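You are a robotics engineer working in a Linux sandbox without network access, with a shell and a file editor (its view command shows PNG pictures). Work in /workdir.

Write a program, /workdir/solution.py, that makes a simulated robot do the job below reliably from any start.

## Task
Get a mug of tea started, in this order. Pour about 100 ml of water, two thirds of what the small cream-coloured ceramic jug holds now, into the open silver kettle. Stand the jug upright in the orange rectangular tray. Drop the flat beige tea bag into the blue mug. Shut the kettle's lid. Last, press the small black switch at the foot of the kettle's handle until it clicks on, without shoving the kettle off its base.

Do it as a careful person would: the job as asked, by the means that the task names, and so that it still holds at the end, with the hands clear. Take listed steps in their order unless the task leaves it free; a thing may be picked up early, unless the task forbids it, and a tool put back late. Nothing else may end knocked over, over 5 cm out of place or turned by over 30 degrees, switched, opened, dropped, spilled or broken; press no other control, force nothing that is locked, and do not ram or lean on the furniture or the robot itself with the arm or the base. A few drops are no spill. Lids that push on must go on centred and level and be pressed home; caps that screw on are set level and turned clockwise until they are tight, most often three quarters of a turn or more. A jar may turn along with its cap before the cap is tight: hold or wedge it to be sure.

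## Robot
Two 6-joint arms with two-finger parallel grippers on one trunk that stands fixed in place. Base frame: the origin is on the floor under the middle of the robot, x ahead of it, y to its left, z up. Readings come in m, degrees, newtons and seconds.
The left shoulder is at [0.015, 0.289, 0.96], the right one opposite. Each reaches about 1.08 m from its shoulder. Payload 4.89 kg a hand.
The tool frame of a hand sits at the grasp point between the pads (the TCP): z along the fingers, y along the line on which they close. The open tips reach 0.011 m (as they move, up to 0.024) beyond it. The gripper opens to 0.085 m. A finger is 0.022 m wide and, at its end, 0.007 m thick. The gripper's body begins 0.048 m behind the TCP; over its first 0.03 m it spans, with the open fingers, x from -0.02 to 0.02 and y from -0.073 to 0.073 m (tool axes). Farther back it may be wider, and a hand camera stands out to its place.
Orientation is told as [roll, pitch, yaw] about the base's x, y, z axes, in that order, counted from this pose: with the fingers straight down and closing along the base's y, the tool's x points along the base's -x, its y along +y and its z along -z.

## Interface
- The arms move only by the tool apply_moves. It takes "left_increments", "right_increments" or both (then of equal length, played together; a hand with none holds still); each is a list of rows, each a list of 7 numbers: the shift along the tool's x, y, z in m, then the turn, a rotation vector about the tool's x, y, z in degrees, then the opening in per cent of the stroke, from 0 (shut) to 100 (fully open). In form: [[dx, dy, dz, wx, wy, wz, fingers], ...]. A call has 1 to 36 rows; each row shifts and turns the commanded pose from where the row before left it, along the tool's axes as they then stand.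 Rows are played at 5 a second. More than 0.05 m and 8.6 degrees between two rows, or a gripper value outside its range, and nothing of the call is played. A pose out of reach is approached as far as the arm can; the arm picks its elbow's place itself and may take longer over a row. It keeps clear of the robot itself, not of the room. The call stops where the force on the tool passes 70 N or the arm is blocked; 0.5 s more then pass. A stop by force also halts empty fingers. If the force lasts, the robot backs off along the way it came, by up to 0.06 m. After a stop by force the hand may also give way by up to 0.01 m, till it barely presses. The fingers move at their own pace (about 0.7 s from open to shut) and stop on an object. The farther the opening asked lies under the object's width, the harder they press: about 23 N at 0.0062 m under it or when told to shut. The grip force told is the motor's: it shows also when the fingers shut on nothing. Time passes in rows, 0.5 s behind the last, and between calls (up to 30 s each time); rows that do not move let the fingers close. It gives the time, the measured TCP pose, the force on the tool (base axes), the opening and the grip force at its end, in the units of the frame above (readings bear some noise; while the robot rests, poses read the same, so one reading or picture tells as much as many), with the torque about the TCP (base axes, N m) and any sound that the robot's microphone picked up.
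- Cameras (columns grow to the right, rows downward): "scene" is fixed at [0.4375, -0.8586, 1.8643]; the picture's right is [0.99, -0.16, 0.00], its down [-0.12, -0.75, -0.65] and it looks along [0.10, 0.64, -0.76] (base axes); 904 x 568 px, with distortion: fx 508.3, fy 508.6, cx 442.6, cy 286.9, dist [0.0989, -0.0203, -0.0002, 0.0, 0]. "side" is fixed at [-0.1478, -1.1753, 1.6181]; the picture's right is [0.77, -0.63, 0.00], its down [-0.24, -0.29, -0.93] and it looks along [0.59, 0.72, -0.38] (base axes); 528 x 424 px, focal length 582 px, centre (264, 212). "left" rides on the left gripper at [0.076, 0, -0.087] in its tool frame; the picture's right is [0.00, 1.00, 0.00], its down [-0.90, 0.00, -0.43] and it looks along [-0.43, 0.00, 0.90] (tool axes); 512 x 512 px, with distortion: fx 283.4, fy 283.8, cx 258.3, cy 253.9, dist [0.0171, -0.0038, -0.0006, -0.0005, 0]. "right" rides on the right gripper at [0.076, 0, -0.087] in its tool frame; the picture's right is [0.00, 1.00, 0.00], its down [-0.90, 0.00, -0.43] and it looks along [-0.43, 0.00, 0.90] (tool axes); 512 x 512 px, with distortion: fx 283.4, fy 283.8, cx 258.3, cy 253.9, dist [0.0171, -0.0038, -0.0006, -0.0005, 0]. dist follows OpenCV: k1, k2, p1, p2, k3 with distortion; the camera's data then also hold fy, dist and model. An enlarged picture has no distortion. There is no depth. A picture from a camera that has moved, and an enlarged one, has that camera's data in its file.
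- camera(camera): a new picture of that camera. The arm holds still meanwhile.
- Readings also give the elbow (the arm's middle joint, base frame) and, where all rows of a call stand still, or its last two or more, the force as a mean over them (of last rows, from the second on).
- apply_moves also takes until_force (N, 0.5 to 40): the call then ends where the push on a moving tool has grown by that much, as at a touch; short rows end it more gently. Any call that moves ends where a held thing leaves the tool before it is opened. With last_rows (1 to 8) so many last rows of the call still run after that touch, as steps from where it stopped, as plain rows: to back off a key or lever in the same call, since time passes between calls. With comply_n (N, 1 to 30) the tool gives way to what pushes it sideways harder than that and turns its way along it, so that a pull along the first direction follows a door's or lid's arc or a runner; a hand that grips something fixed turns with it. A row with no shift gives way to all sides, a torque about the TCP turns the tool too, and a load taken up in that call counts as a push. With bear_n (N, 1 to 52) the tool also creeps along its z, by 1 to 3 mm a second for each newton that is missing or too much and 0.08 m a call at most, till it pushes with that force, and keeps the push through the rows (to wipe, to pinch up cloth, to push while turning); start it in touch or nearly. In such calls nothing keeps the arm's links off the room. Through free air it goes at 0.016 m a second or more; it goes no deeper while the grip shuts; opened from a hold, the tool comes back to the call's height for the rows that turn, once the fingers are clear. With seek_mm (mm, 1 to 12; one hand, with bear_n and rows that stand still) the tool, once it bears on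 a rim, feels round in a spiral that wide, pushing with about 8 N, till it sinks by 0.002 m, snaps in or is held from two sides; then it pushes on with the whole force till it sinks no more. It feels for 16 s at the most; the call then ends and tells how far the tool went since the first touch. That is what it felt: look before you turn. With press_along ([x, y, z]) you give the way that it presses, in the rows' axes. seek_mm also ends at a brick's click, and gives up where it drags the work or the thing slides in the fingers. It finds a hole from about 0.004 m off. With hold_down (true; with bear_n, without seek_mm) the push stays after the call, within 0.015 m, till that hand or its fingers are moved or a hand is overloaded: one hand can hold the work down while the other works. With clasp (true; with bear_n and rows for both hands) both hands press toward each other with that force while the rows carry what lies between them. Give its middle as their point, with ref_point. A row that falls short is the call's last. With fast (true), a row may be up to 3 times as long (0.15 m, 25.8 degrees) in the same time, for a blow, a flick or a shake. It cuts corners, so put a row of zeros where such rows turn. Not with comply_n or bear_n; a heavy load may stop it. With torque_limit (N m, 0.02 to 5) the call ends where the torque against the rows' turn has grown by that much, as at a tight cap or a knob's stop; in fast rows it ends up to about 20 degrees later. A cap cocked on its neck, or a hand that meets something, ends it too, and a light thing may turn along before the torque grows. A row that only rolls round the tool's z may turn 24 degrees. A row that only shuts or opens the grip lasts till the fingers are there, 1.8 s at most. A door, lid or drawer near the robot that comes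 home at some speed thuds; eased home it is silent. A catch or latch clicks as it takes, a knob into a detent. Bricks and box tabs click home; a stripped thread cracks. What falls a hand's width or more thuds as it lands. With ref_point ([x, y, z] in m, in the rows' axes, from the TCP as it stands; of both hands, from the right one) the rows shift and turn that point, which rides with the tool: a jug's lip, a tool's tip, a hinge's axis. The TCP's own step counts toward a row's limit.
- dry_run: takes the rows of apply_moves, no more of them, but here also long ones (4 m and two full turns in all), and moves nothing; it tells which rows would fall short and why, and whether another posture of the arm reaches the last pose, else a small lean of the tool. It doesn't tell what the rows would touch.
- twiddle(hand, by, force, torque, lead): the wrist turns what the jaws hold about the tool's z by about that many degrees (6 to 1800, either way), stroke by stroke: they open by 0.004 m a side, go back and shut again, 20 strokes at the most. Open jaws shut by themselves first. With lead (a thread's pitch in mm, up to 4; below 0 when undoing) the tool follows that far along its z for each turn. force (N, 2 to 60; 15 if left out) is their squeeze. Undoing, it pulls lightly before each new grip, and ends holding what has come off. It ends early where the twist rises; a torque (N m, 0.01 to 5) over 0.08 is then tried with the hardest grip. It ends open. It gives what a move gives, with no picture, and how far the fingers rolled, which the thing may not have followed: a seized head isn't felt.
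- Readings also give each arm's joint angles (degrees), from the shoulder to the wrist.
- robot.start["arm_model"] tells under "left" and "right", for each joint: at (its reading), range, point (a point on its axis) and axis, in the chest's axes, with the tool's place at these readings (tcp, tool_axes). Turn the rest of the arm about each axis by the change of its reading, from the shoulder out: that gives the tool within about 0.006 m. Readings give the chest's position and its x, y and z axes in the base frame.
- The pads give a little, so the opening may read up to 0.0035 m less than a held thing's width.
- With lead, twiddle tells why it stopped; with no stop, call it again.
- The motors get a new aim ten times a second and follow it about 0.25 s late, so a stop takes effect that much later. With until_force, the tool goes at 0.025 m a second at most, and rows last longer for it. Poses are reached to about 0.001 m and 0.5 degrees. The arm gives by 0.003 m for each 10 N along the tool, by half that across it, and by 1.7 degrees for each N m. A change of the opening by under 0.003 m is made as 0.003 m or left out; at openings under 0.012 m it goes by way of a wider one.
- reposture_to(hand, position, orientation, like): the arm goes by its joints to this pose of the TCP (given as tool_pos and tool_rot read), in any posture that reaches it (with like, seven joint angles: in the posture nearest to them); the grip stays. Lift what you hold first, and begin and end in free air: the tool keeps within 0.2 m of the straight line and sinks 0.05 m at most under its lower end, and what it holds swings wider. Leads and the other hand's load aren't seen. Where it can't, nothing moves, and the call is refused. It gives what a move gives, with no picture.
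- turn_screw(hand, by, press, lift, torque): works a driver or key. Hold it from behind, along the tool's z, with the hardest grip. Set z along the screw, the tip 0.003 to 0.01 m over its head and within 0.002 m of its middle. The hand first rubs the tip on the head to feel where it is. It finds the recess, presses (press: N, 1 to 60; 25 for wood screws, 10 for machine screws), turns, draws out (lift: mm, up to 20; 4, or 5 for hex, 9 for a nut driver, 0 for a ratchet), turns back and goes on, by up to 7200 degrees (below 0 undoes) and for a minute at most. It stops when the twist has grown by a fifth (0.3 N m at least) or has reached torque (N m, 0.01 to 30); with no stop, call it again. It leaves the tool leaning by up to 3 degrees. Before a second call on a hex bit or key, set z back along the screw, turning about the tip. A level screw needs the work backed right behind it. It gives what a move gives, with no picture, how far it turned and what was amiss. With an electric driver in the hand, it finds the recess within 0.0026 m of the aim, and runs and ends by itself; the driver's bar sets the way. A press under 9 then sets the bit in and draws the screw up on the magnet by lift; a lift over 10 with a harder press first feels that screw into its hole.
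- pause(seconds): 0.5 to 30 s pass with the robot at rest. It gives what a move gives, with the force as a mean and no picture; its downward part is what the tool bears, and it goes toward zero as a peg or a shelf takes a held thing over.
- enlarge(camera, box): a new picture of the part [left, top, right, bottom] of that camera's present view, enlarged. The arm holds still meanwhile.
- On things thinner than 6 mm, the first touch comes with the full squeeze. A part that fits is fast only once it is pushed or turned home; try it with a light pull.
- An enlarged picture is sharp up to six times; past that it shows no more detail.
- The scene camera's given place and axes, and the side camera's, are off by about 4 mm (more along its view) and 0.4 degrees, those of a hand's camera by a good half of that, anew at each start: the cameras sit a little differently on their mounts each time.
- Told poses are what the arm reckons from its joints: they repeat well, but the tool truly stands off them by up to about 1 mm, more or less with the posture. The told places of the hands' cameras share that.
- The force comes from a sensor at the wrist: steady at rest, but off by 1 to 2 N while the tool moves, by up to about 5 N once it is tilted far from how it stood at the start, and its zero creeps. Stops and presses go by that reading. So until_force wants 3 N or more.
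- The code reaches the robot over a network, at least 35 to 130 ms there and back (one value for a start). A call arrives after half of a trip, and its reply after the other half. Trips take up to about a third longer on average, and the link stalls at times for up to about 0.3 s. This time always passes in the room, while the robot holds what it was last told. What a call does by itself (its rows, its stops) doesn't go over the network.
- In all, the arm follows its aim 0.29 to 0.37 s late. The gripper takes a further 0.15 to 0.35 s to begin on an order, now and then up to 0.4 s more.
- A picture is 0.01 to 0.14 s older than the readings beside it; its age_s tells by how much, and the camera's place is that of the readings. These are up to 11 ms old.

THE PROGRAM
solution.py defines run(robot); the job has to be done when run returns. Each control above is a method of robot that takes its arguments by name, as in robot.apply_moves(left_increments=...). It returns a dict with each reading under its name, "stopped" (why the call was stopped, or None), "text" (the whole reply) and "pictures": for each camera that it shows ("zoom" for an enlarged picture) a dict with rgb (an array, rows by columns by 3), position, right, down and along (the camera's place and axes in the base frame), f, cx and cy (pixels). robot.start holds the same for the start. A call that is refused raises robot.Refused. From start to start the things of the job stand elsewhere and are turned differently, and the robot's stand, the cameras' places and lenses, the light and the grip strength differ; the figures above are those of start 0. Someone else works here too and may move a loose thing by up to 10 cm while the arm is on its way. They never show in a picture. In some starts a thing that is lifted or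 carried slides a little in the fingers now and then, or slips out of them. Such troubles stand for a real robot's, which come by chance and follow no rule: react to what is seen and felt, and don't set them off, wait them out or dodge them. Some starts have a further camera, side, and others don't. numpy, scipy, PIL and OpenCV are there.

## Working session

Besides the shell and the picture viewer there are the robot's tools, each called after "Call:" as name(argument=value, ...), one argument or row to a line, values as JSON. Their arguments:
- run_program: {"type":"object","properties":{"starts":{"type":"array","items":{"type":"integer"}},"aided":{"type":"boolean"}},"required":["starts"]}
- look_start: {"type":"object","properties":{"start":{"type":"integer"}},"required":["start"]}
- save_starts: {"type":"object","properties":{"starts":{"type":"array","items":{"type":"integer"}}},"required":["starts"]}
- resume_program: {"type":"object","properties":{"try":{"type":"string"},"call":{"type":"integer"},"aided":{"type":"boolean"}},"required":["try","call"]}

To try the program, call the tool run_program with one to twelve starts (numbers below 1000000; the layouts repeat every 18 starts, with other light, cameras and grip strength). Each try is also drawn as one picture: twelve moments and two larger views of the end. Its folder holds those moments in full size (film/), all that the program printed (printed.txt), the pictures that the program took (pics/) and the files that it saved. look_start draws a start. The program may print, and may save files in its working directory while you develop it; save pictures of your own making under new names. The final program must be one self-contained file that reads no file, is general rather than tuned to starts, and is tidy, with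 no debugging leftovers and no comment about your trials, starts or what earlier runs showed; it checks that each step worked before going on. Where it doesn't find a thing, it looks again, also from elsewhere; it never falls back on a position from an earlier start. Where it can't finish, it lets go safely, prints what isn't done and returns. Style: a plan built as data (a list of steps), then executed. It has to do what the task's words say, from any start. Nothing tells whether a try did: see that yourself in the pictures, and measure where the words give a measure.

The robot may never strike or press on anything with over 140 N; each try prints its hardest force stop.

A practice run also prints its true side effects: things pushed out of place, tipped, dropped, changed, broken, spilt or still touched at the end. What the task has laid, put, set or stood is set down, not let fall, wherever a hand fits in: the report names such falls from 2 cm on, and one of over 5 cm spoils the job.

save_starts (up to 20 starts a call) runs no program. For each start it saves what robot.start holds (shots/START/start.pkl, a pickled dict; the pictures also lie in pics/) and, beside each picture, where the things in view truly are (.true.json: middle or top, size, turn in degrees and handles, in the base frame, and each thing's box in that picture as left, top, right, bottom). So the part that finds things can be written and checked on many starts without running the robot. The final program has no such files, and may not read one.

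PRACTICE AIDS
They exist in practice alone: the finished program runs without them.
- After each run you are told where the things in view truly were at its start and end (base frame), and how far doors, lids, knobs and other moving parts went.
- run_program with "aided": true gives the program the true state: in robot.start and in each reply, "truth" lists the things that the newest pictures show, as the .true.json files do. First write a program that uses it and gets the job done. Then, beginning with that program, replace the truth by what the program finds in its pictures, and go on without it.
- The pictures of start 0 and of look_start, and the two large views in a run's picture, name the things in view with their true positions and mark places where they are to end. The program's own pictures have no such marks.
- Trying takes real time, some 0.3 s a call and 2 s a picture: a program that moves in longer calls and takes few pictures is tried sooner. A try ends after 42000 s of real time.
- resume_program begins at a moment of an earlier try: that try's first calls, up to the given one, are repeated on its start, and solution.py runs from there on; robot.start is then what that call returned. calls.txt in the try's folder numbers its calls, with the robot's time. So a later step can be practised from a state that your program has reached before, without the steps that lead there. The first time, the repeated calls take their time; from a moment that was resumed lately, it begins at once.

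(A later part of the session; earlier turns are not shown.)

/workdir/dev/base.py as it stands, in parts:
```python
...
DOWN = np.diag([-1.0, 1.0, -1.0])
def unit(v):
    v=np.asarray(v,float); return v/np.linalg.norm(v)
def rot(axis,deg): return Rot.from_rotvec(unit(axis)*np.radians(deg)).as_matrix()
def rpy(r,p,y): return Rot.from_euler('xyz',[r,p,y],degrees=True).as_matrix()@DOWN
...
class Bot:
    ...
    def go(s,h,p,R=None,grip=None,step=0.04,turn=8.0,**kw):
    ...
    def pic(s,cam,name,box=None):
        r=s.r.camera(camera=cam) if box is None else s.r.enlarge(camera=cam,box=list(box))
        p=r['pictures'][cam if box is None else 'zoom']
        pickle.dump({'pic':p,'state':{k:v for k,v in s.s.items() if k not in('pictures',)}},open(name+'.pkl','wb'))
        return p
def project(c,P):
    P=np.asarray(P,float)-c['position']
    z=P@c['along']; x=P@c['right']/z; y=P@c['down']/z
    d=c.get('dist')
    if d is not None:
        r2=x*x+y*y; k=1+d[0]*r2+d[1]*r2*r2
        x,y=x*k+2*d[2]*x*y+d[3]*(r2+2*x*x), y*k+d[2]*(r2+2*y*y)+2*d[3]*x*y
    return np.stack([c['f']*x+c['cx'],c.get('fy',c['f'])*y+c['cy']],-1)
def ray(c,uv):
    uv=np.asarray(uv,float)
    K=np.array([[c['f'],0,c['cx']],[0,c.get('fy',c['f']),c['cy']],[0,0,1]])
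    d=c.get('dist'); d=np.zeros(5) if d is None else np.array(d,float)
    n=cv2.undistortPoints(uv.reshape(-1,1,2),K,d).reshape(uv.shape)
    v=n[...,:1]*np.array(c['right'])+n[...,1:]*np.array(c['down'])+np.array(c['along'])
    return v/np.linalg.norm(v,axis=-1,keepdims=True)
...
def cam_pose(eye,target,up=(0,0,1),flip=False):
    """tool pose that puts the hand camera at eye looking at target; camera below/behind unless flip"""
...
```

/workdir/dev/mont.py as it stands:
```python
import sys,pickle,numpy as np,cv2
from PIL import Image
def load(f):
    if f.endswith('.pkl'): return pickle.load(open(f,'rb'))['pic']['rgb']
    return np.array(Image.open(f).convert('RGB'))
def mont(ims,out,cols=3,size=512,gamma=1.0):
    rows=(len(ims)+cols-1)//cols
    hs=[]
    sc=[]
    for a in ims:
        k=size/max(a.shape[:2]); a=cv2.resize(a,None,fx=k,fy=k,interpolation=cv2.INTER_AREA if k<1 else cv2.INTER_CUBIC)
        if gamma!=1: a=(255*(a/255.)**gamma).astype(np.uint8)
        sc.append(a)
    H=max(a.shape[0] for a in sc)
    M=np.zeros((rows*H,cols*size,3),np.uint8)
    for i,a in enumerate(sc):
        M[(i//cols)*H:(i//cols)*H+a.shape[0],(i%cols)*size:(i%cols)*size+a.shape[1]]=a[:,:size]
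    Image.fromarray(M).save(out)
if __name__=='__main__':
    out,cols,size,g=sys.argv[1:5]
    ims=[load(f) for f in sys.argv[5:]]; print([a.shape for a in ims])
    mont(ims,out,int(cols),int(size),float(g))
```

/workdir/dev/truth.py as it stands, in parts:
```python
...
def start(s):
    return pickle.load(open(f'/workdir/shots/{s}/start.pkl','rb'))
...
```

View /workdir/view/a.png

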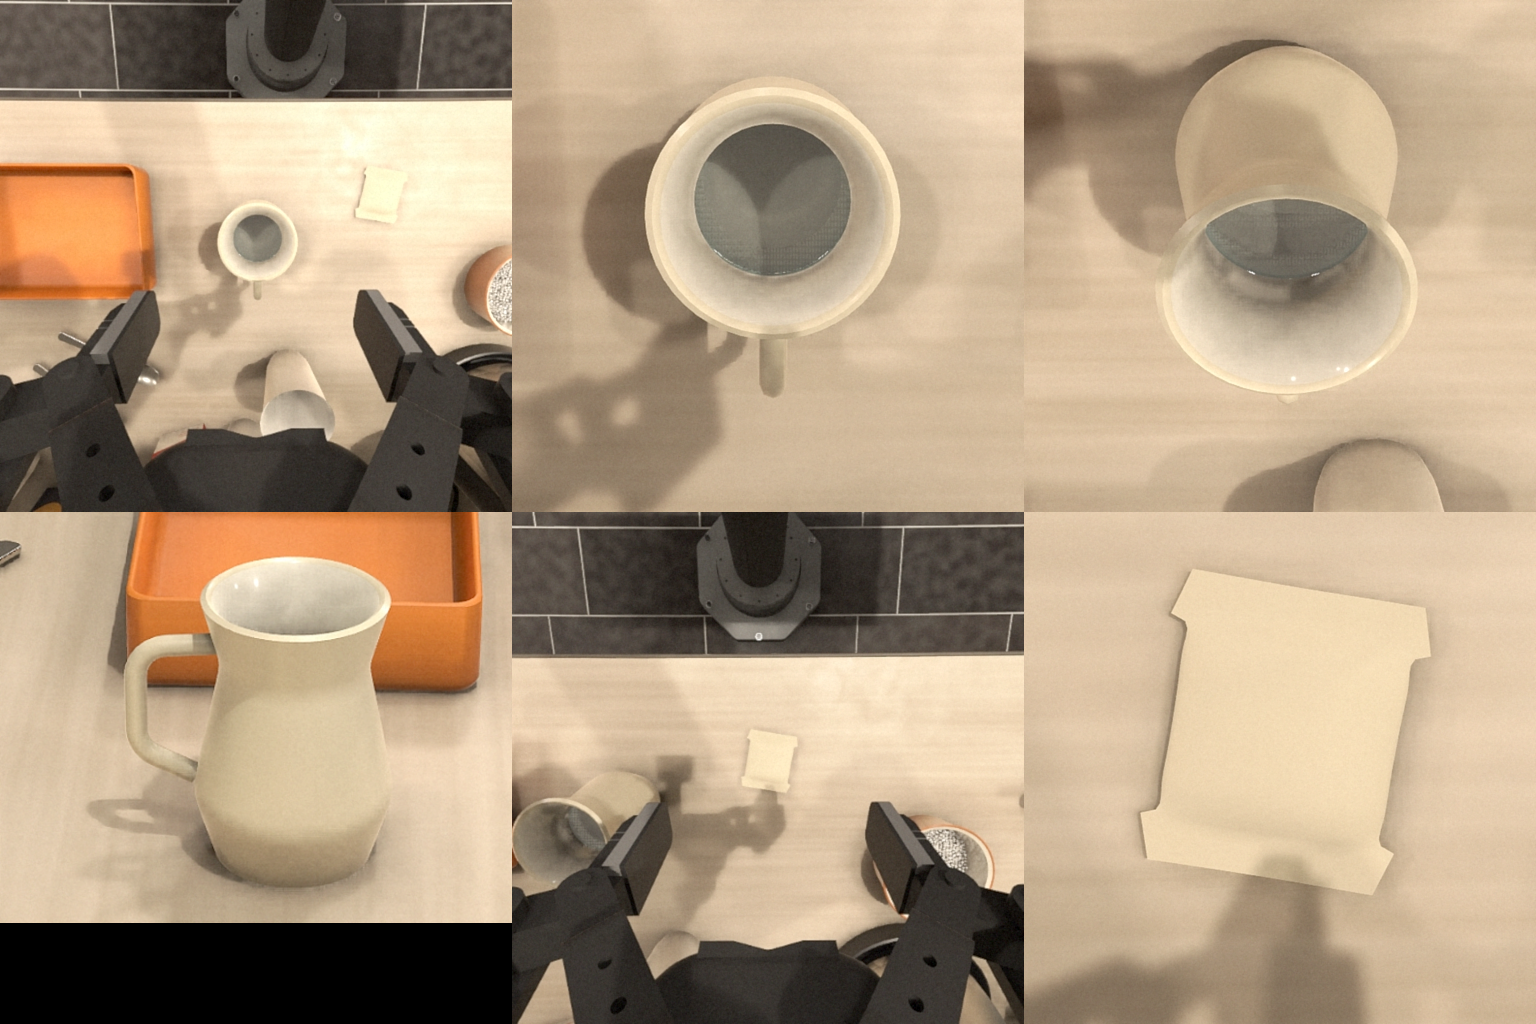

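View /workdir/view/b.png

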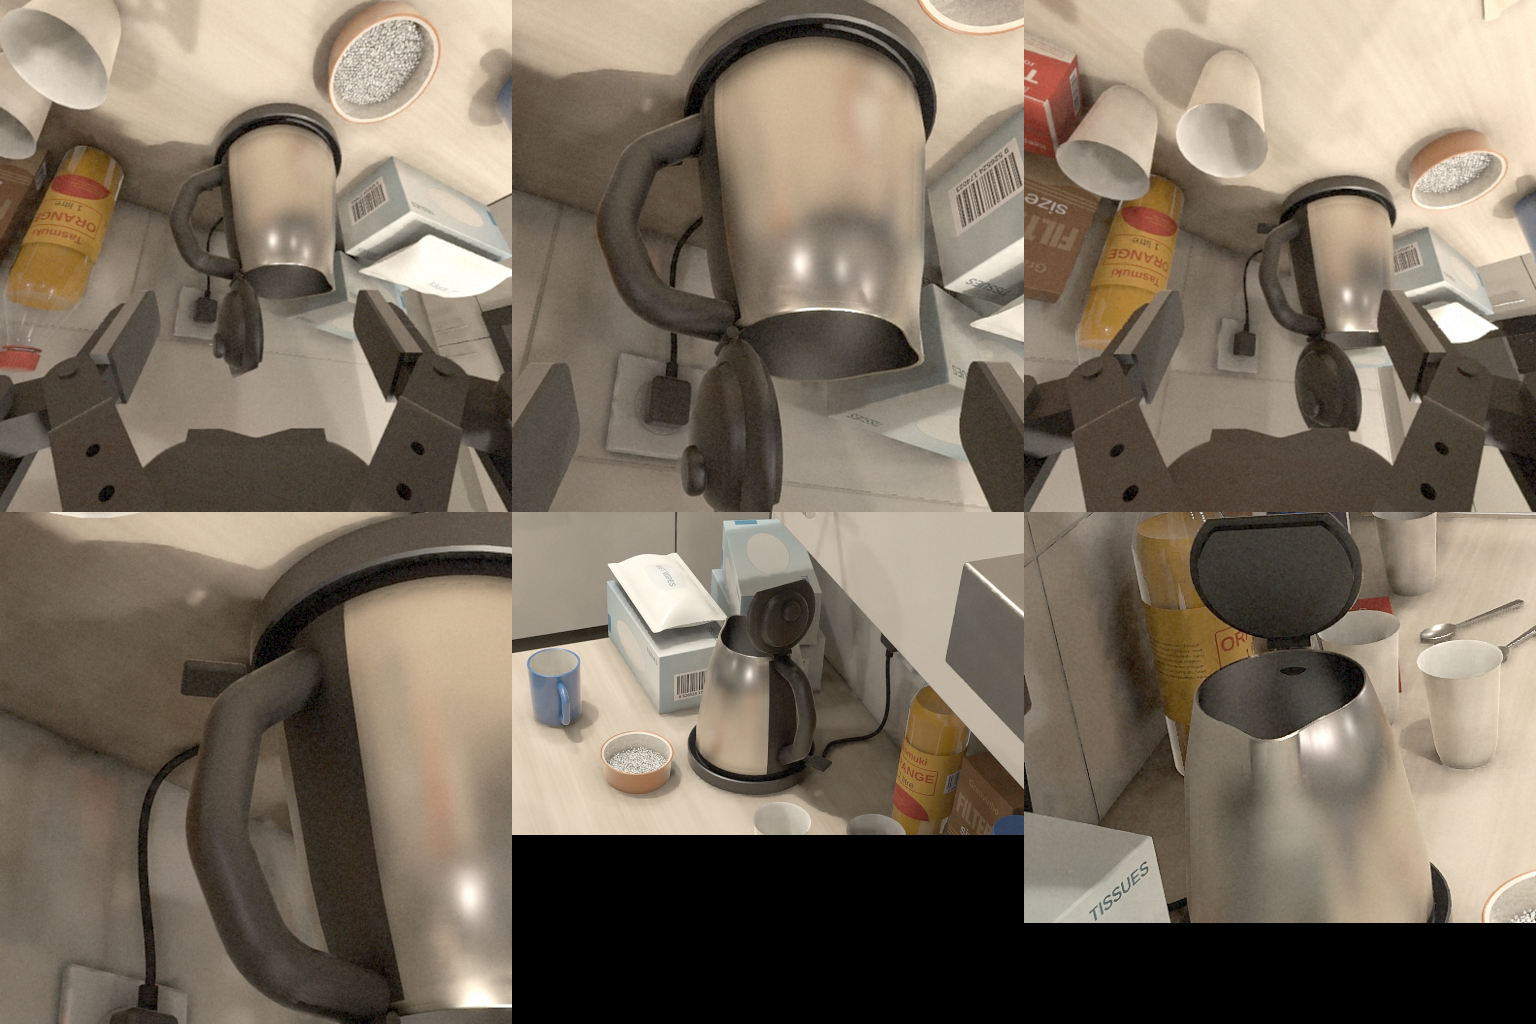

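```bash
cd /workdir; cat > dev/x2.py <<'E'
def run(robot):
    b=Bot(robot)
    s=robot.start
    sc=s['pictures']['scene']; sd=s['pictures']['side']
    b.go('left',[0.3,0.45,1.33])
    b.go('right',[0.50,-0.15,1.15],DOWN)
    for cam,c,w in(('scene',sc,75),('side',sd,60)):
        u,v=project(c,[0.5,-0.15,1.26]); b.pic(cam,cam+'_grip',[int(u-w*1.5),int(v-w),int(u+w*1.5),int(v+w)])
    # left camera looks at the right gripper from the side
    p,R=cam_pose(np.array([0.48,0.25,1.27]),[0.5,-0.15,1.26])
    b.go('left',p,R); b.pic('left','grip_side'); b.pic('left','grip_side_z',[136,136,376,376])
    b.go('right',[0.50,-0.15,1.15],rpy(0,0,-90),grip=70)
    b.pic('left','grip_front_z',[136,136,376,376])
    b.go('right',[0.40,-0.3,1.25],DOWN,grip=100)
    p,R=cam_pose(np.array([0.59,0.09,1.02]),[0.59,-0.11,0.97])
    b.go('left',p+[0,0,0.15],R); b.go('left',p,R); b.pic('left','jug_side_z',[166,166,346,346])
    b.go('left',p+[0,0,0.15],R)
    p,R=cam_pose(np.array([0.55,0.35,1.28]),[0.85,0.3,1.05])
    b.go('left',p,R); b.pic('left','boxes1')
    p,R=cam_pose(np.array([0.62,0.22,1.33]),[0.83,0.19,1.1])
    b.go('left',p,R); b.pic('left','boxes2');b.pic('left','boxes2_z',[156,156,356,356])
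    r=robot.camera(camera='left')
    for t in r['truth']: print(t)
    r=robot.camera(camera='scene')
    for t in r['truth']: print(t)
E
cat dev/base.py dev/x2.py > solution.py
```

```text
(no output)
```

Call:
run_program(
  starts=[12],
  aided=true,
)

```text
start 12: the program ran to its end; ended at 26 s after 21 calls; force stops 0; side effects: cup unit door is still touched; picture: runs/003_start12/film.png
truly, at the start (base frame, m): milk jug middle [0.603, -0.11, 0.971], turned -90.0 degrees; kettle middle [0.831, 0.149, 1.031], turned -78.0 degrees; parts tray middle [0.59, -0.33, 0.94], turned 0.0 degrees; tea bag middle [0.55, 0.03, 0.924]; mug middle [0.58, 0.351, 0.966], turned -90.0 degrees; kettle lid middle [0.836, 0.13, 1.177], turned to 82.0 degrees (shut 0.0, open 82.0); kettle switch middle [0.89, 0.088, 0.958], turned to -0.0 degrees (shut 0.0, open 14.0)
truly, at the end (base frame, m): milk jug middle [0.603, -0.11, 0.971], turned -90.0 degrees; kettle middle [0.831, 0.149, 1.031], turned -78.0 degrees; parts tray middle [0.59, -0.33, 0.94], turned 0.0 degrees; tea bag middle [0.55, 0.03, 0.924]; mug middle [0.58, 0.351, 0.966], turned -90.0 degrees; kettle lid middle [0.836, 0.13, 1.177], turned to 82.0 degrees (shut 0.0, open 82.0); kettle switch middle [0.89, 0.088, 0.958], turned to -0.0 degrees (shut 0.0, open 14.0); wipes pack middle [0.782, 0.455, 1.054], turned -88.0 degrees; sugar dish middle [0.655, 0.188, 0.939], turned -90.0 degrees; kettle base plug middle [1.03, 0.16, 1.1], turned -90.0 degrees; kettle base middle [0.825, 0.178, 0.931], turned -78.0 degrees; lid middle [0.975, -0.053, 1.203], turned -80.0 degrees; tissue box middle [0.942, 0.425, 1.062], turned -104.0 degrees; tissue box middle [0.782, 0.445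, 0.972], turned -87.0 degrees; kettle base cord middle [0.99, 0.156, 0.965]; plastic cup middle [0.765, -0.072, 0.968], turned -90.0 degrees
truly, parts that move: kettle lid turns from 0 (shut) to 82 (open) degrees: 82 at the start, 82 to 82 on the way, 82 at the end; kettle switch turns from 0 (shut) to 14 (open) degrees: -0 at the start, -0 to -0 on the way, -0 at the end; utensil drawer slides from 0 (shut) to 420 (open) mm: 0 at the start, 0 to 0 on the way, 0 at the end; cutlery drawer slides from 0 (shut) to 420 (open) mm: 0 at the start, 0 to 0 on the way, 0 at the end
{'name': 'milk jug', 'centre': [0.603, -0.11, 0.971], 'size': [0.071, 0.096, 0.101], 'yaw': -90.0, 'tilt': 0, 'foot_top_z': [0.92, 1.021]}
{'name': 'kettle', 'centre': [0.831, 0.149, 1.031], 'size': [0.219, 0.16, 0.19], 'yaw': -78.0, 'tilt': 0, 'foot_top_z': [0.936, 1.126], 'handles': [[0.85, 0.058, 1.04]]}
{'name': 'parts tray', 'centre': [0.59, -0.33, 0.94], 'size': [0.14, 0.2, 0.04], 'yaw': 0.0, 'tilt': 0, 'foot_top_z': [0.92, 0.96]}
{'name': 'tea bag', 'centre': [0.55, 0.03, 0.924], 'corners': [[0.582, 0.047, 0.924], [0.526, 0.057, 0.924], [0.518, 0.013, 0.924], [0.574, 0.003, 0.925]], 'top_z': 0.927}
{'name': 'mug', 'centre': [0.58, 0.351, 0.966], 'size': [0.117, 0.078, 0.092], 'yaw': -90.0, 'tilt': 0, 'foot_top_z': [0.92, 1.012], 'handles': [[0.58, 0.3, 0.972]]}
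{'name': 'kettle lid', 'centre': [0.836, 0.13, 1.177], 'handles': [[0.839, 0.11, 1.195]], 'moves': 'turns', 'axis': [0.98, 0.21, 0.0], 'pivot': [0.837, 0.123, 1.125], 'now': 82.0, 'shut_open': [0.0, 82.0]}
{'name': 'kettle switch', 'centre': [0.89, 0.088, 0.958], 'handles': [[0.893, 0.084, 0.962]], 'moves': 'turns', 'axis': [0.81, 0.59, 0.0], 'pivot': [0.868, 0.119, 0.958], 'now': -0.0, 'shut_open': [0.0, 14.0]}
{'name': 'wipes pack', 'centre': [0.782, 0.455, 1.054], 'size': [0.23, 0.12, 0.058], 'yaw': -88.0, 'tilt': 0, 'foot_top_z': [1.025, 1.083]}
{'name': 'sugar dish', 'centre': [0.655, 0.188, 0.939], 'size': [0.104, 0.101, 0.038], 'yaw': -90.0, 'tilt': 0, 'foot_top_z': [0.92, 0.958]}
{'name': 'kettle base plug', 'centre': [1.03, 0.16, 1.1], 'size': [0.036, 0.04, 0.043], 'yaw': -90.0, 'tilt': 90, 'foot_top_z': [1.08, 1.12]}
{'name': 'kettle base', 'centre': [0.825, 0.178, 0.931], 'size': [0.183, 0.183, 0.023], 'yaw': -78.0, 'tilt': 0, 'foot_top_z': [0.92, 0.943]}
{'name': 'lid', 'centre': [0.975, -0.053, 1.203], 'size': [0.034, 0.034, 0.016], 'yaw': -80.0, 'tilt': 0, 'foot_top_z': [1.195, 1.211]}
{'name': 'tissue box', 'centre': [0.942, 0.425, 1.062], 'size': [0.25, 0.12, 0.088], 'yaw': -104.0, 'tilt': 0, 'foot_top_z': [1.018, 1.106]}
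{'name': 'tissue box', 'centre': [0.782, 0.445, 0.972], 'size': [0.25, 0.12, 0.105], 'yaw': -87.0, 'tilt': 0, 'foot_top_z': [0.92, 1.025]}
{'name': 'kettle base cord', 'centre': [0.99, 0.156, 0.965], 'corners': [[1.026, 0.154, 0.971], [1.021, 0.159, 1.035], [0.902, 0.133, 0.927], [0.902, 0.133, 0.927]], 'top_z': 1.07}
{'name': 'plastic cup', 'centre': [0.765, -0.072, 0.968], 'size': [0.072, 0.068, 0.095], 'yaw': -90.0, 'tilt': 0, 'foot_top_z': [0.92, 1.015]}
```

```bash
cd /workdir/runs/003_start12; grep -v "^{" printed.txt | cut -c1-220; python3 ../../dev/mont.py ../../view/a.png 3 512 0.6 grip_side_z.pkl grip_front_z.pkl jug_side_z.pkl boxes2.pkl boxes2_z.pkl film/11*.png
```

```text
left at [0.2997 0.4493 1.3299] err [-0.0003 -0.0007 -0.0001] 0.22 [-40.9, -29.3, 0.0, 81.3, 51.9, 89.8, -41.0] [-0.5, -0.3, -0.6] 0.0851 t 2.2
right at [ 0.4999 -0.1498  1.1508] err [-0.0001  0.0002  0.0008] 0.14 [16.5, 1.0, 0.0, 87.9, 88.7, 89.9, 16.4] [-0.3, 0.1, 0.5] 0.0851 t 4.2
left at [0.4856 0.1387 1.2986] err [0.     0.0005 0.0001] 0.07 [-9.6, -11.9, 0.0, 93.8, 68.9, 27.7, -104.6] [1.5, -0.7, 0.5] 0.0851 t 7.9
right at [ 0.4996 -0.1499  1.1502] err [-0.0004  0.0001  0.0002] 0.25 [16.5, 0.9, 0.0, 88.0, 88.8, 90.0, 106.7] [-0.2, -0.2, -0.1] 0.0593 t 11.3
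right at [ 0.3999 -0.3004  1.2497] err [-0.0001 -0.0004 -0.0003] 0.22 [-2.6, -18.7, 0.0, 89.5, 70.8, 89.8, -2.7] [0.0, 0.7, -0.3] 0.0851 t 14.7
left at [ 0.5894 -0.0266  1.1732] err [-0.0006 -0.0011 -0.0002] 0.39 [12.9, 12.7, 0.0, 88.0, 115.6, 41.1, -70.6] [0.3, -1.0, -0.1] 0.0851 t 16.9
left at [ 0.5909 -0.0242  1.0237] err [0.0009 0.0013 0.0003] 0.21 [12.7, 20.0, 0.0, 102.1, 137.4, 41.1, -70.1] [0.8, -0.8, 0.7] 0.0851 t 18.4
left at [ 0.5896 -0.0265  1.1734] err [-0.0004 -0.001   0.    ] 0.29 [13.0, 12.6, 0.0, 88.3, 116.5, 41.4, -69.7] [0.9, -1.7, 0.4] 0.0851 t 20.2
left at [0.6574 0.3325 1.2389] err [0.0013 0.0002 0.001 ] 0.55 [-7.8, -1.0, 0.0, 87.5, 113.0, 81.9, -15.9] [0.7, 0.0, -1.1] 0.0851 t 23.2
left at [0.7174 0.2057 1.2674] err [ 0.     -0.0004 -0.0021] 1.54 [6.6, 17.3, 0.0, 58.2, 94.1, 89.1, -1.2] [-5.1, 3.9, -6.6] 0.0851 t 25.0
[(512, 512, 3), (512, 512, 3), (512, 512, 3), (512, 512, 3), (512, 512, 3), (400, 640, 3)]
```

View /workdir/view/a.png

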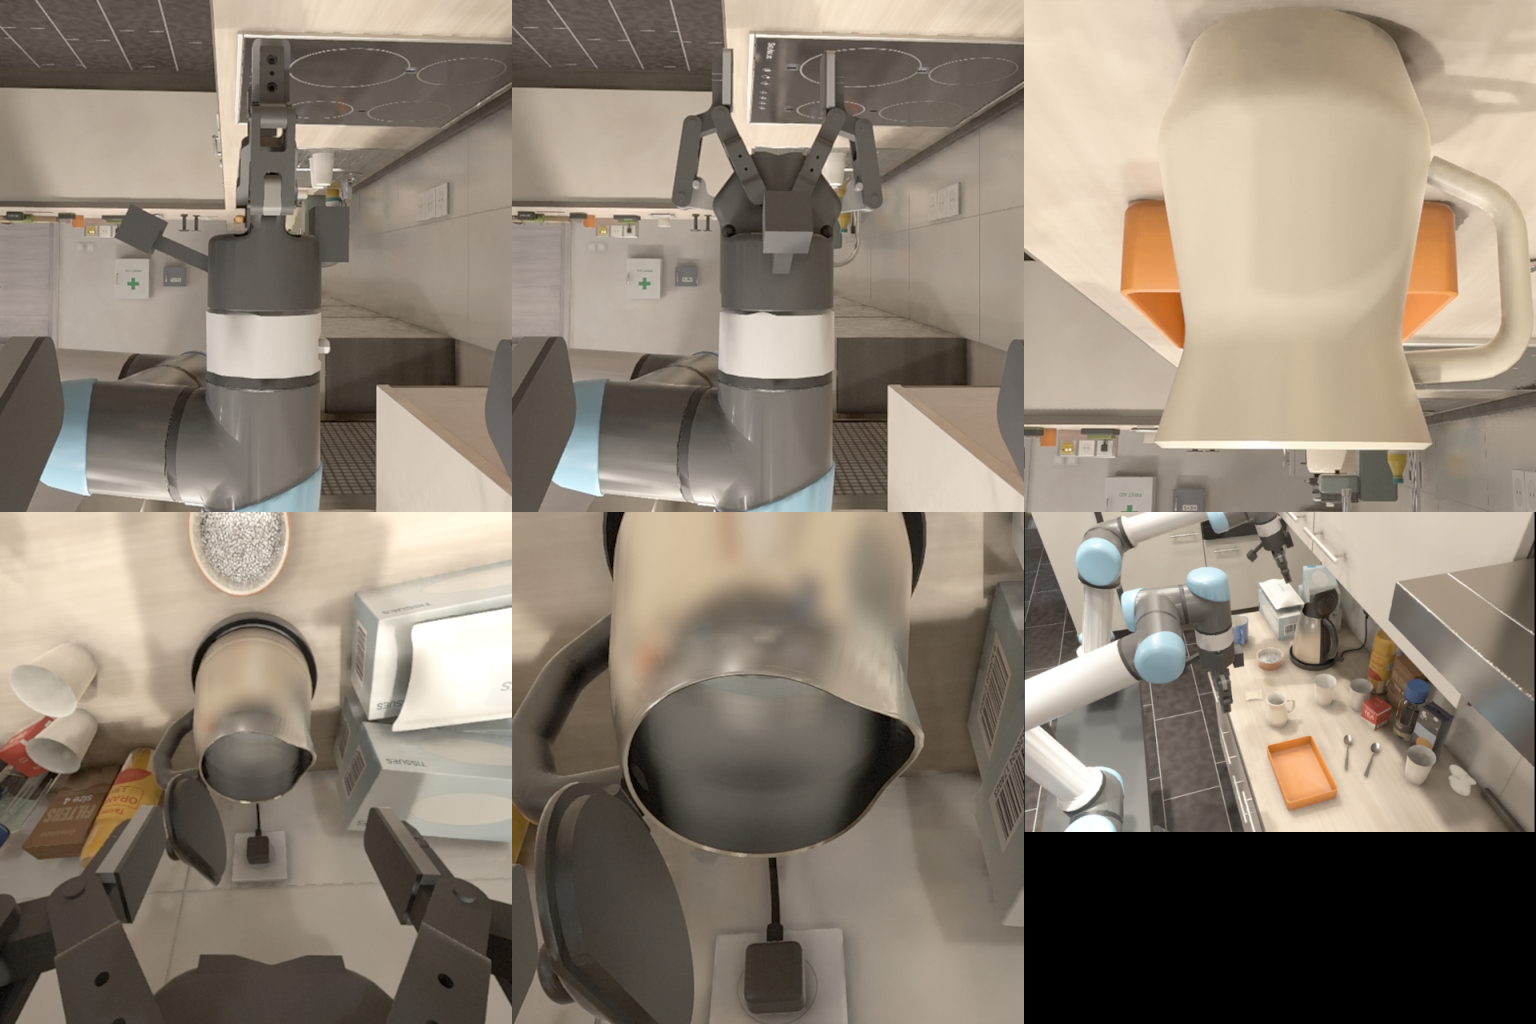

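```bash
cd /workdir; cat > dev/t2.py <<'E'
import sys; sys.path.insert(0,'/workdir/dev')
from base import *
np.set_printoptions(precision=4,suppress=True,linewidth=150)
L=lambda n,r='003_start12':pickle.load(open(f'/workdir/runs/{r}/{n}.pkl','rb'))
def on_y(c,uv,y):
    v=ray(c,uv); return np.array(c['position'])+v*((y-c['position'][1])/v[...,1:2])
c=L('grip_side_z')['pic']; tcp=np.array([0.5,-0.15,1.1508])
for n,uv in dict(cam1=(131,204),cam2=(114,235),cam3=(152,254),cam4=(168,221),box1=(350,205),box2=(350,261),box3=(305,200),base1=(208,236),base2=(321,236),w1=(206,313),w2=(206,378),w3=(322,378),w2a=(90,380),w2b=(90,497),conn=(330,346)).items():
    print(n,on_y(c,uv,-0.15)-tcp)
c=L('grip_front_z')['pic']
for n,uv in dict(tipin=(733,50),tipout=(722,50),f1=(712,65),f2=(711,105),k1=(682,120),k2=(672,195),k3=(680,208),palm=(780,152),palm2=(755,152),cam=(763,192),cam2=(812,252),ik=(733,112)).items():
    print(n,on_y(c,(uv[0]-512,uv[1]),-0.15)-tcp)
c=L('jug_side_z')['pic']
ax=np.array([0.5905,-0.11])
def prof(uv):
    v=ray(c,uv); o=np.array(c['position']); t=(ax-o[:2])@v[:2]/(v[:2]@v[:2]); P=o+t*v
    return np.linalg.norm(P[:2]-ax),P[2]-0.92
g=cv2.GaussianBlur(c['rgb'].astype(np.float32),(0,0),1.0)
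from PIL import Image
big=cv2.resize(c['rgb'],None,fx=2,fy=2,interpolation=cv2.INTER_CUBIC)
P=[(0.025,0),(0.0355,0.028),(0.0275,0.075),(0.035,0.101)]
for uv in [(168,40),(136,125),(139,180),(150,270),(161,335),(158,355),(132,443),(408,443),(381,350),(391,270),(403,180),(408,135),(375,45),(506,250),(504,340),(478,300),(430,380),(430,350),(412,157),(406,185)]:
    print(uv,np.array(prof(uv)))
Image.fromarray(big).save('/workdir/view/a.png')
E
python3 dev/t2.py
```

```text
cam1 [-0.086   0.      0.0786]
cam2 [-0.0969  0.      0.099 ]
cam3 [-0.0722  0.      0.1114]
cam4 [-0.0618  0.      0.0897]
box1 [0.059  0.     0.0786]
box2 [0.0588 0.     0.116 ]
box3 [0.0288 0.     0.0754]
base1 [-0.0356  0.      0.0995]
base2 [0.0394 0.     0.0994]
w1 [-0.0368  0.      0.1502]
w2 [-0.0367  0.      0.1927]
w3 [0.0398 0.     0.1934]
w2a [-0.1118  0.      0.1933]
w2b [-0.1113  0.      0.2686]
conn [0.0452 0.     0.1724]
tipin [-0.027   0.     -0.0243]
tipout [-0.0343  0.     -0.0242]
f1 [-0.0409  0.     -0.014 ]
f2 [-0.0415  0.      0.0127]
k1 [-0.0606  0.      0.0229]
k2 [-0.0669  0.      0.0727]
k3 [-0.0617  0.      0.0812]
palm [0.0043 0.     0.0436]
palm2 [-0.0123  0.      0.0437]
cam [-0.007   0.      0.0703]
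cam2 [0.0255 0.     0.1101]
ik [-0.027   0.      0.0172]
(168, 40) [ 0.026  -0.0072]
(136, 125) [0.0336 0.0183]
(139, 180) [0.0323 0.0332]
(150, 270) [0.0287 0.0566]
(161, 335) [0.0255 0.0728]
(158, 355) [0.0261 0.0777]
(132, 443) [0.0316 0.0987]
(408, 443) [0.0344 0.0987]
(381, 350) [0.0289 0.0767]
(391, 270) [0.0321 0.0569]
(403, 180) [0.036  0.0338]
(408, 135) [0.0378 0.0219]
(375, 45) [ 0.0303 -0.0049]
(506, 250) [0.0594 0.0549]
(504, 340) [0.0575 0.0759]
(478, 300) [0.0523 0.0661]
(430, 380) [0.0402 0.0842]
(430, 350) [0.0405 0.0772]
(412, 157) [0.0385 0.028 ]
(406, 185) [0.0367 0.0352]
```

```bash
cd /workdir; cat > dev/t3.py <<'E'
import sys; sys.path.insert(0,'/workdir/dev')
from base import *; from mont import mont
np.set_printoptions(precision=4,suppress=True,linewidth=150)
L=lambda n,r='003_start12':pickle.load(open(f'/workdir/runs/{r}/{n}.pkl','rb'))['pic']
K=np.array([0.825,0.178,0]); h=np.radians(-78); H=np.array([np.cos(h),np.sin(h),0]); W=np.array([-H[1],H[0],0]); Z=np.array([0,0,1.])
def circ(r,z): 
    a=np.linspace(0,2*np.pi,60); return K+r*np.cos(a)[:,None]*H+r*np.sin(a)[:,None]*W+z*Z
def kf(P): P=P-K; return np.array([P@H,P@W,P[2]])
def draw(c,sets):
    im=(255*(c['rgb']/255.)**0.55).astype(np.uint8); im=cv2.resize(im,None,fx=2,fy=2,interpolation=cv2.INTER_CUBIC)
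    for P,col in sets:
        for u,v in project(c,P): cv2.circle(im,(int(u*2+.5),int(v*2+.5)),2,col,-1)
    return im
piv=K+0.056*H+1.125*Z; t=np.radians(82); d=-H*np.cos(t)+Z*np.sin(t); n=H*np.sin(t)+Z*np.cos(t)
a=np.linspace(0,2*np.pi,60)
lid=piv+(0.056+0.053*np.cos(a))[:,None]*d+0.053*np.sin(a)[:,None]*W
prof=np.array([piv+s*d+q*n for s in np.arange(0,0.11,0.01) for q in (0,0.01,0.02,0.03)])
hs=np.radians(-54); S=np.array([np.cos(hs),np.sin(hs),0]); SW=np.array([-S[1],S[0],0])
sw=np.array([K+r*S+w*SW+0.962*Z for r in(0.10,0.11,0.12,0.13) for w in(-0.01,0,0.01)])
hd=np.array([K+r*H+z*Z for r in np.arange(0.06,0.15,0.02) for z in np.arange(0.96,1.14,0.02)])
base=[(circ(0.053,1.126),(255,0,0)),(circ(0.0915,0.92),(0,255,0)),(circ(0.08,0.945),(0,255,255)),(lid,(255,255,0))]
ims=[draw(L('boxes2_z'),base),draw(L('ket1_z','002_start12'),base[:3]+[(prof,(255,0,255)),(hd,(0,0,255))]),draw(L('ket2_z','002_start12'),base+[(sw,(255,0,0))]),draw(L('sc_kettle','002_start12'),base+[(sw,(255,0,0))])[100:1000,500:1400]]
mont(ims,'/workdir/view/a.png',2,750)
E
python3 dev/t3.py
```

```text
(no output)
```

View /workdir/view/a.png

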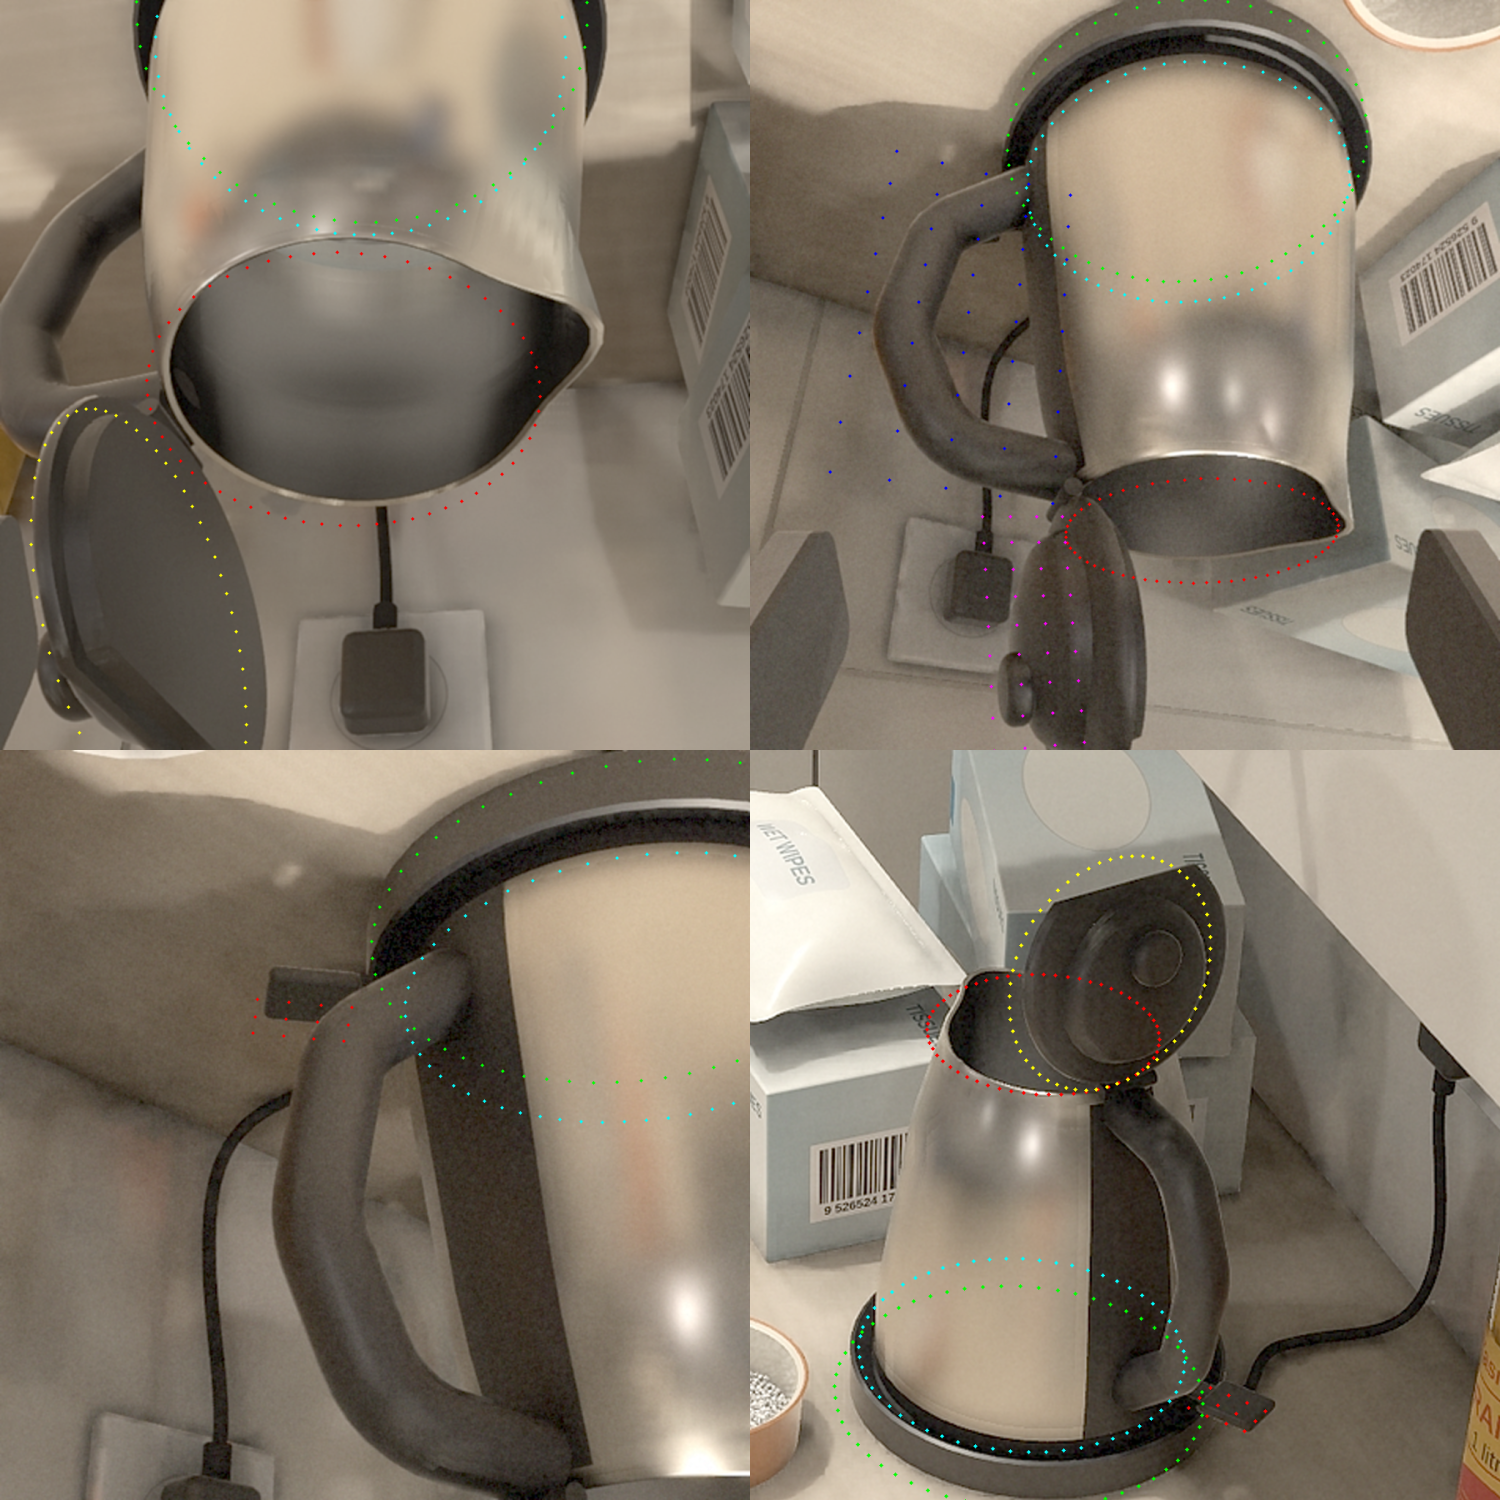

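```bash
cd /workdir; cat > dev/model.py <<'E'
"""offline kinematics and clearance model"""
import sys; sys.path.insert(0,'/workdir/dev')
from base import *; from truth import start
np.set_printoptions(precision=3,suppress=True,linewidth=150)
AM=start(0)['arm_model']; IDX=[0,1,3,4,5,6]
class Arm:
    def __init__(s,h):
        m=AM[h]; s.at=np.array(m['at'])[IDX]; s.rng=np.array(m['range'])[IDX]
        s.pt=np.array(m['point'])[IDX]+[0,0,0.96]; s.ax=np.array([unit(a) for a in np.array(m['axis'])[IDX]])
        s.tcp=np.array(m['tcp'])+[0,0,0.96]; s.R=Rot.from_matrix(np.array(m['tool_axes']).T).as_matrix(); s.side=1 if h=='left' else -1
    def fk(s,q):
        R=np.eye(3); t=np.zeros(3); P=[];A=[]
        Rs=Rot.from_rotvec(s.ax*np.radians(q-s.at)[:,None]).as_matrix()
        for i in range(6):
            P.append(R@s.pt[i]+t); A.append(R@s.ax[i])
            t=t+R@(s.pt[i]-Rs[i]@s.pt[i]); R=R@Rs[i]
        return R@s.tcp+t,R@s.R,np.array(P),np.array(A)
    def ik(s,p,R,q,it=60):
        q=np.array(q,float)
        for _ in range(it):
            p1,R1,P,A=s.fk(q)
            e=np.r_[p-p1,0.3*Rot.from_matrix(R@R1.T).as_rotvec()]
            if np.linalg.norm(e)<2e-4: break
            J=np.vstack([np.cross(A,p1-P).T,0.3*A.T])
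            dq=np.degrees(J.T@np.linalg.solve(J@J.T+1e-4*np.eye(6),e))
            q=np.clip(q+dq*min(1,20/np.abs(dq).max()),s.rng[:,0],s.rng[:,1])
        return q,np.linalg.norm(e)
    def balls(s,q):
        p,R,P,A=s.fk(q); n=unit(P[4]-P[3]-A[4]*((P[4]-P[3])@A[4]))
        w2=p-0.242*R[:,2]; d=unit(P[4]-w2)
        def seg(a,b,r,k=6): return np.c_[np.linspace(a,b,k),np.full(k,r)]
        return np.vstack([seg(w2,P[4]+0.025*d,0.043),seg(P[4],P[3]-0.03*n,0.045,8),seg(P[3],P[2],0.045,14),seg(P[2]-0.02*n,P[2]+0.16*n,0.065),seg(P[2]+0.13*n,P[1],0.058,12)])
def box_pts(lo,hi,d=0.008):
    g=[np.linspace(a,b,max(2,int((b-a)/d)+1)) for a,b in zip(lo,hi)]
    G=np.stack(np.meshgrid(*g,indexing='ij'),-1); m=np.ones(G.shape[:3],bool); m[1:-1,1:-1,1:-1]=False
    return G[m]
def hand_balls(w,pads=True):
    ang=np.arcsin(0.037/0.05715)-np.arcsin((w/2-0.0055)/0.05715)
    r2=lambda v:np.array([v[0]*np.cos(ang)-v[1]*np.sin(ang),v[0]*np.sin(ang)+v[1]*np.cos(ang)])
    Pk=np.array([0.0127,0.0614])+r2([0.037,0.0436]); Q=np.array([0.0306,0.0549])+r2([0.0315,-0.0041]); C=Q+r2([0.0061,0.0471])
    tip=Pk[1]+0.0443; B=[]
    def link(a,b,hw,r):
        for yz in np.linspace(a,b,max(2,int(np.linalg.norm(np.subtract(a,b))/0.005))):
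            for x in np.linspace(-hw+r,hw-r,3):
                for sg in(1,-1): B.append([x,sg*yz[0],yz[1]-0.138,r])
    link([0.0127,0.0614],Pk,0.0195,0.006); link([0.0306,0.0549],Q,0.0135,0.006); link(Q,C,0.0135,0.007); link(C,Pk,0.0135,0.006)
    if pads:
        link([w/2+0.0035,tip-0.0035],[w/2+0.0035,tip-0.034],0.011,0.0035); link([w/2+0.0105,tip-0.013],[w/2+0.0105,tip-0.04],0.008,0.0035)
    for P in (box_pts([-0.017,-0.02,-0.1],[0.017,0.02,-0.045]),box_pts([-0.02,-0.04,-0.1],[0.02,0.04,-0.06]),box_pts([-0.058,-0.02,-0.116],[-0.028,0.02,-0.077]),
              box_pts([-0.015,-0.016,-0.013],[0.015,0.016,0.013])@rot([0,1,0],-25.4).T+[0.080,0,-0.095]):
        B+=list(np.c_[P,np.zeros(len(P))])
    for z in np.arange(-0.125,-0.27,-0.012): B.append([0,0,z,0.039])
    for a in np.linspace(0,6.28,24): B.append([0.0375*np.cos(a),0.0375*np.sin(a),-0.1,0])
    for t in np.linspace(0,1,5): B.append([0.037+0.03*t,0,-0.118+0.016*t,0.007])
    return np.array(B)
JUG=np.array([(0.027,0),(0.0357,0.0235),(0.0342,0.036),(0.0304,0.059),(0.027,0.076),(0.033,0.101)])
def jug_balls(hdirs=()):
    z=np.linspace(0,0.101,14); r=np.interp(z,JUG[:,1],JUG[:,0]); a=np.linspace(0,6.28,24)
    B=[[ri*np.cos(t),ri*np.sin(t),zi,0] for zi,ri in zip(z,r) for t in a]
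    for h in hdirs:
        for ri,zi in HANDLE: B.append([ri*np.cos(np.radians(h)),ri*np.sin(np.radians(h)),zi,0.004])
    return np.array(B)
HANDLE=np.vstack([np.linspace(a,b,5) for a,b in zip([(0.03,0.083),(0.048,0.083),(0.0565,0.075),(0.0565,0.05),(0.05,0.04)],[(0.048,0.083),(0.0565,0.075),(0.0565,0.05),(0.05,0.04),(0.035,0.033)])])
def place(B,p,R): return np.c_[B[:,:3]@R.T+p,B[:,3]]
def d_box(P,c,size,yaw):
    q=np.abs((P-c)@rot([0,0,1],yaw))-np.array(size)/2
    return np.linalg.norm(np.maximum(q,0),axis=1)+np.minimum(q.max(1),0)
def d_cone(P,c,r0,r1,z0,z1):
    rr=np.linalg.norm(P[:,:2]-c,axis=1); r=np.interp(P[:,2],[z0,z1],[r0,r1])
    q=np.c_[rr-r,np.maximum(z0-P[:,2],P[:,2]-z1)]
    return np.linalg.norm(np.maximum(q,0),axis=1)+np.minimum(q.max(1),0)
def d_line(P,pts,r):
    D=[]
    for a,b in zip(pts[:-1],pts[1:]):
        t=np.clip((P-a)@(b-a)/((b-a)@(b-a)),0,1); D.append(np.linalg.norm(P-a-t[:,None]*(b-a),axis=1))
    return np.min(D,0)-r
K0=np.array([0.825,0.178,0]); Z=np.array([0,0,1.])
def az(a): return np.array([np.cos(np.radians(a)),np.sin(np.radians(a)),0])
H=az(-78); W=az(12)
def env(B,K,lid=82,skip=()):
    P=B[:,:3]-(np.r_[K[:2],0]-K0); D={}
    D['table']=d_box(P,[0.75,-0.5,0.46],[0.6,2.1,0.92],0)
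    D['cupboard']=d_box(P,[0.88,-0.06,1.85],[0.35,1.22,0.8],0)
    D['cupb_handle']=d_line(P,np.array([[0.672,-0.28,1.528],[0.672,0.5,1.528]]),0.008)
    D['hood']=d_box(P,[0.80,-0.97,1.8],[0.5,0.6,0.45],0)
    D['wall']=1.05-P[:,0]
    D['kettle']=np.minimum(d_cone(P,K0[:2],0.08,0.054,0.96,1.12),d_cone(P,K0[:2],0.0915,0.0915,0.92,0.943))
    D['spout']=d_line(P,np.array([K0-0.06*H+1.118*Z,K0-0.055*H+1.09*Z]),0.01)
    D['handle']=d_line(P,np.array([K0+r*H+z*Z for r,z in[(0.055,1.108),(0.085,1.104),(0.11,1.082),(0.126,1.04),(0.122,1.015),(0.108,0.985),(0.078,0.976)]]),0.013)
    t=np.radians(lid); d=-H*np.cos(t)+Z*np.sin(t); n=H*np.sin(t)+Z*np.cos(t); Q=P-(K0+0.056*H+1.125*Z)
    L=np.c_[Q@d-0.056,Q@W,Q@n]; D['lid']=np.minimum(np.maximum(d_cone(L,[0,0],0.054,0.05,-0.01,0.008),L[:,0]-0.042),np.minimum(d_cone(L,[0,0],0.04,0.03,0.008,0.016),d_cone(L,[0.013,0],0.012,0.012,0.008,0.028)))
    D['cup1']=d_cone(P,[0.765,-0.072],0.027,0.036,0.92,1.015); D['cup2']=d_cone(P,[0.865,-0.128],0.027,0.036,0.92,1.015); D['cup3']=d_cone(P,[0.885,-0.427],0.027,0.036,0.92,1.015)
    D['bottle']=np.minimum(d_cone(P,[0.975,-0.053],0.039,0.039,0.92,1.13),d_cone(P,[0.975,-0.053],0.039,0.017,1.13,1.211))
    D['teabox']=d_box(P,[0.885,-0.202,0.957],[0.062,0.06,0.075],-72); D['filter']=d_box(P,[0.998,-0.165,1.007],[0.105,0.04,0.175],-88)
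    D['jar']=d_cone(P,[0.955,-0.272],0.036,0.036,0.92,1.111); D['dish']=d_cone(P,[0.655,0.188],0.052,0.052,0.92,0.958)
    D['tissue1']=d_box(P,[0.782,0.45,1.0],[0.25,0.12,0.166],-87); D['tissue2']=d_box(P,[0.942,0.425,1.013],[0.25,0.12,0.186],-104)
    D['cord']=d_line(P,np.array([[0.902,0.133,0.927],[0.96,0.15,0.927],[1.02,0.154,0.96],[1.025,0.16,1.08]]),0.004)
    return {k:(v-B[:,3]).min() for k,v in D.items() if k not in skip}
def worst(D,n=3): return [(k,round(float(v),3)) for k,v in sorted(D.items(),key=lambda kv:kv[1])[:n]]
def aim(azim,tilt,roll=0):
    """tool pointing towards azim, tilt degrees below the horizon, camera underneath at roll 0"""
    return rot(Z,azim)@rot([0,1,0],tilt-90)@DOWN@rot(Z,roll)
RA,LA=Arm('right'),Arm('left')
E
cat > dev/t4.py <<'E'
from model import *
HB=hand_balls(0.0)
S=az(-54)
res=[]
Ks=[(0.825,0.078),(0.825,0.278),(0.875,0.228),(0.925,0.078),(0.925,0.178),(0.875,0.278)]
for a in range(30,111,10):
  for tilt in range(15,71,10):
    for roll in range(-180,180,30):
        R=aim(a,tilt,roll); B=place(HB,np.zeros(3),R)
        tipm=B[:,:3]@R[:,2]>0.012; low=B[tipm][np.argmin(B[tipm][:,2]-B[tipm][:,3])]
        tipc=R[:,2]*0.021
        p=K0+0.116*S+0.958*Z-np.r_[tipc[:2],low[2]-low[3]]
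        D=env(place(HB,p,R),K0)
        if min(D.values())<0.004: continue
        out=[]
        for K in Ks:
            q,e=RA.ik(p+np.r_[K,0]-K0,R,[30,40,50,130,90,np.clip(-roll,-170,170)])
            out.append((q[2] if e<1e-3 else -e*1000))
            if e<1e-3:
                for k,v in env(RA.balls(q),K).items(): D[k]=min(D[k],v)
                qq=q
        res.append((min(D.values()),a,tilt,roll,np.round(out),worst(D),np.round(qq)))
res.sort(key=lambda r:-r[0])
for r in [r for r in res if min(r[4][:4])>5][:25]: print(*r[1:])
print()
for r in [r for r in res if min(r[4])>5][:12]: print(*r[1:])
E
cd dev; time python3 t4.py
```

```text
real	0m3.455s
user	0m3.380s
sys	0m0.094s
```

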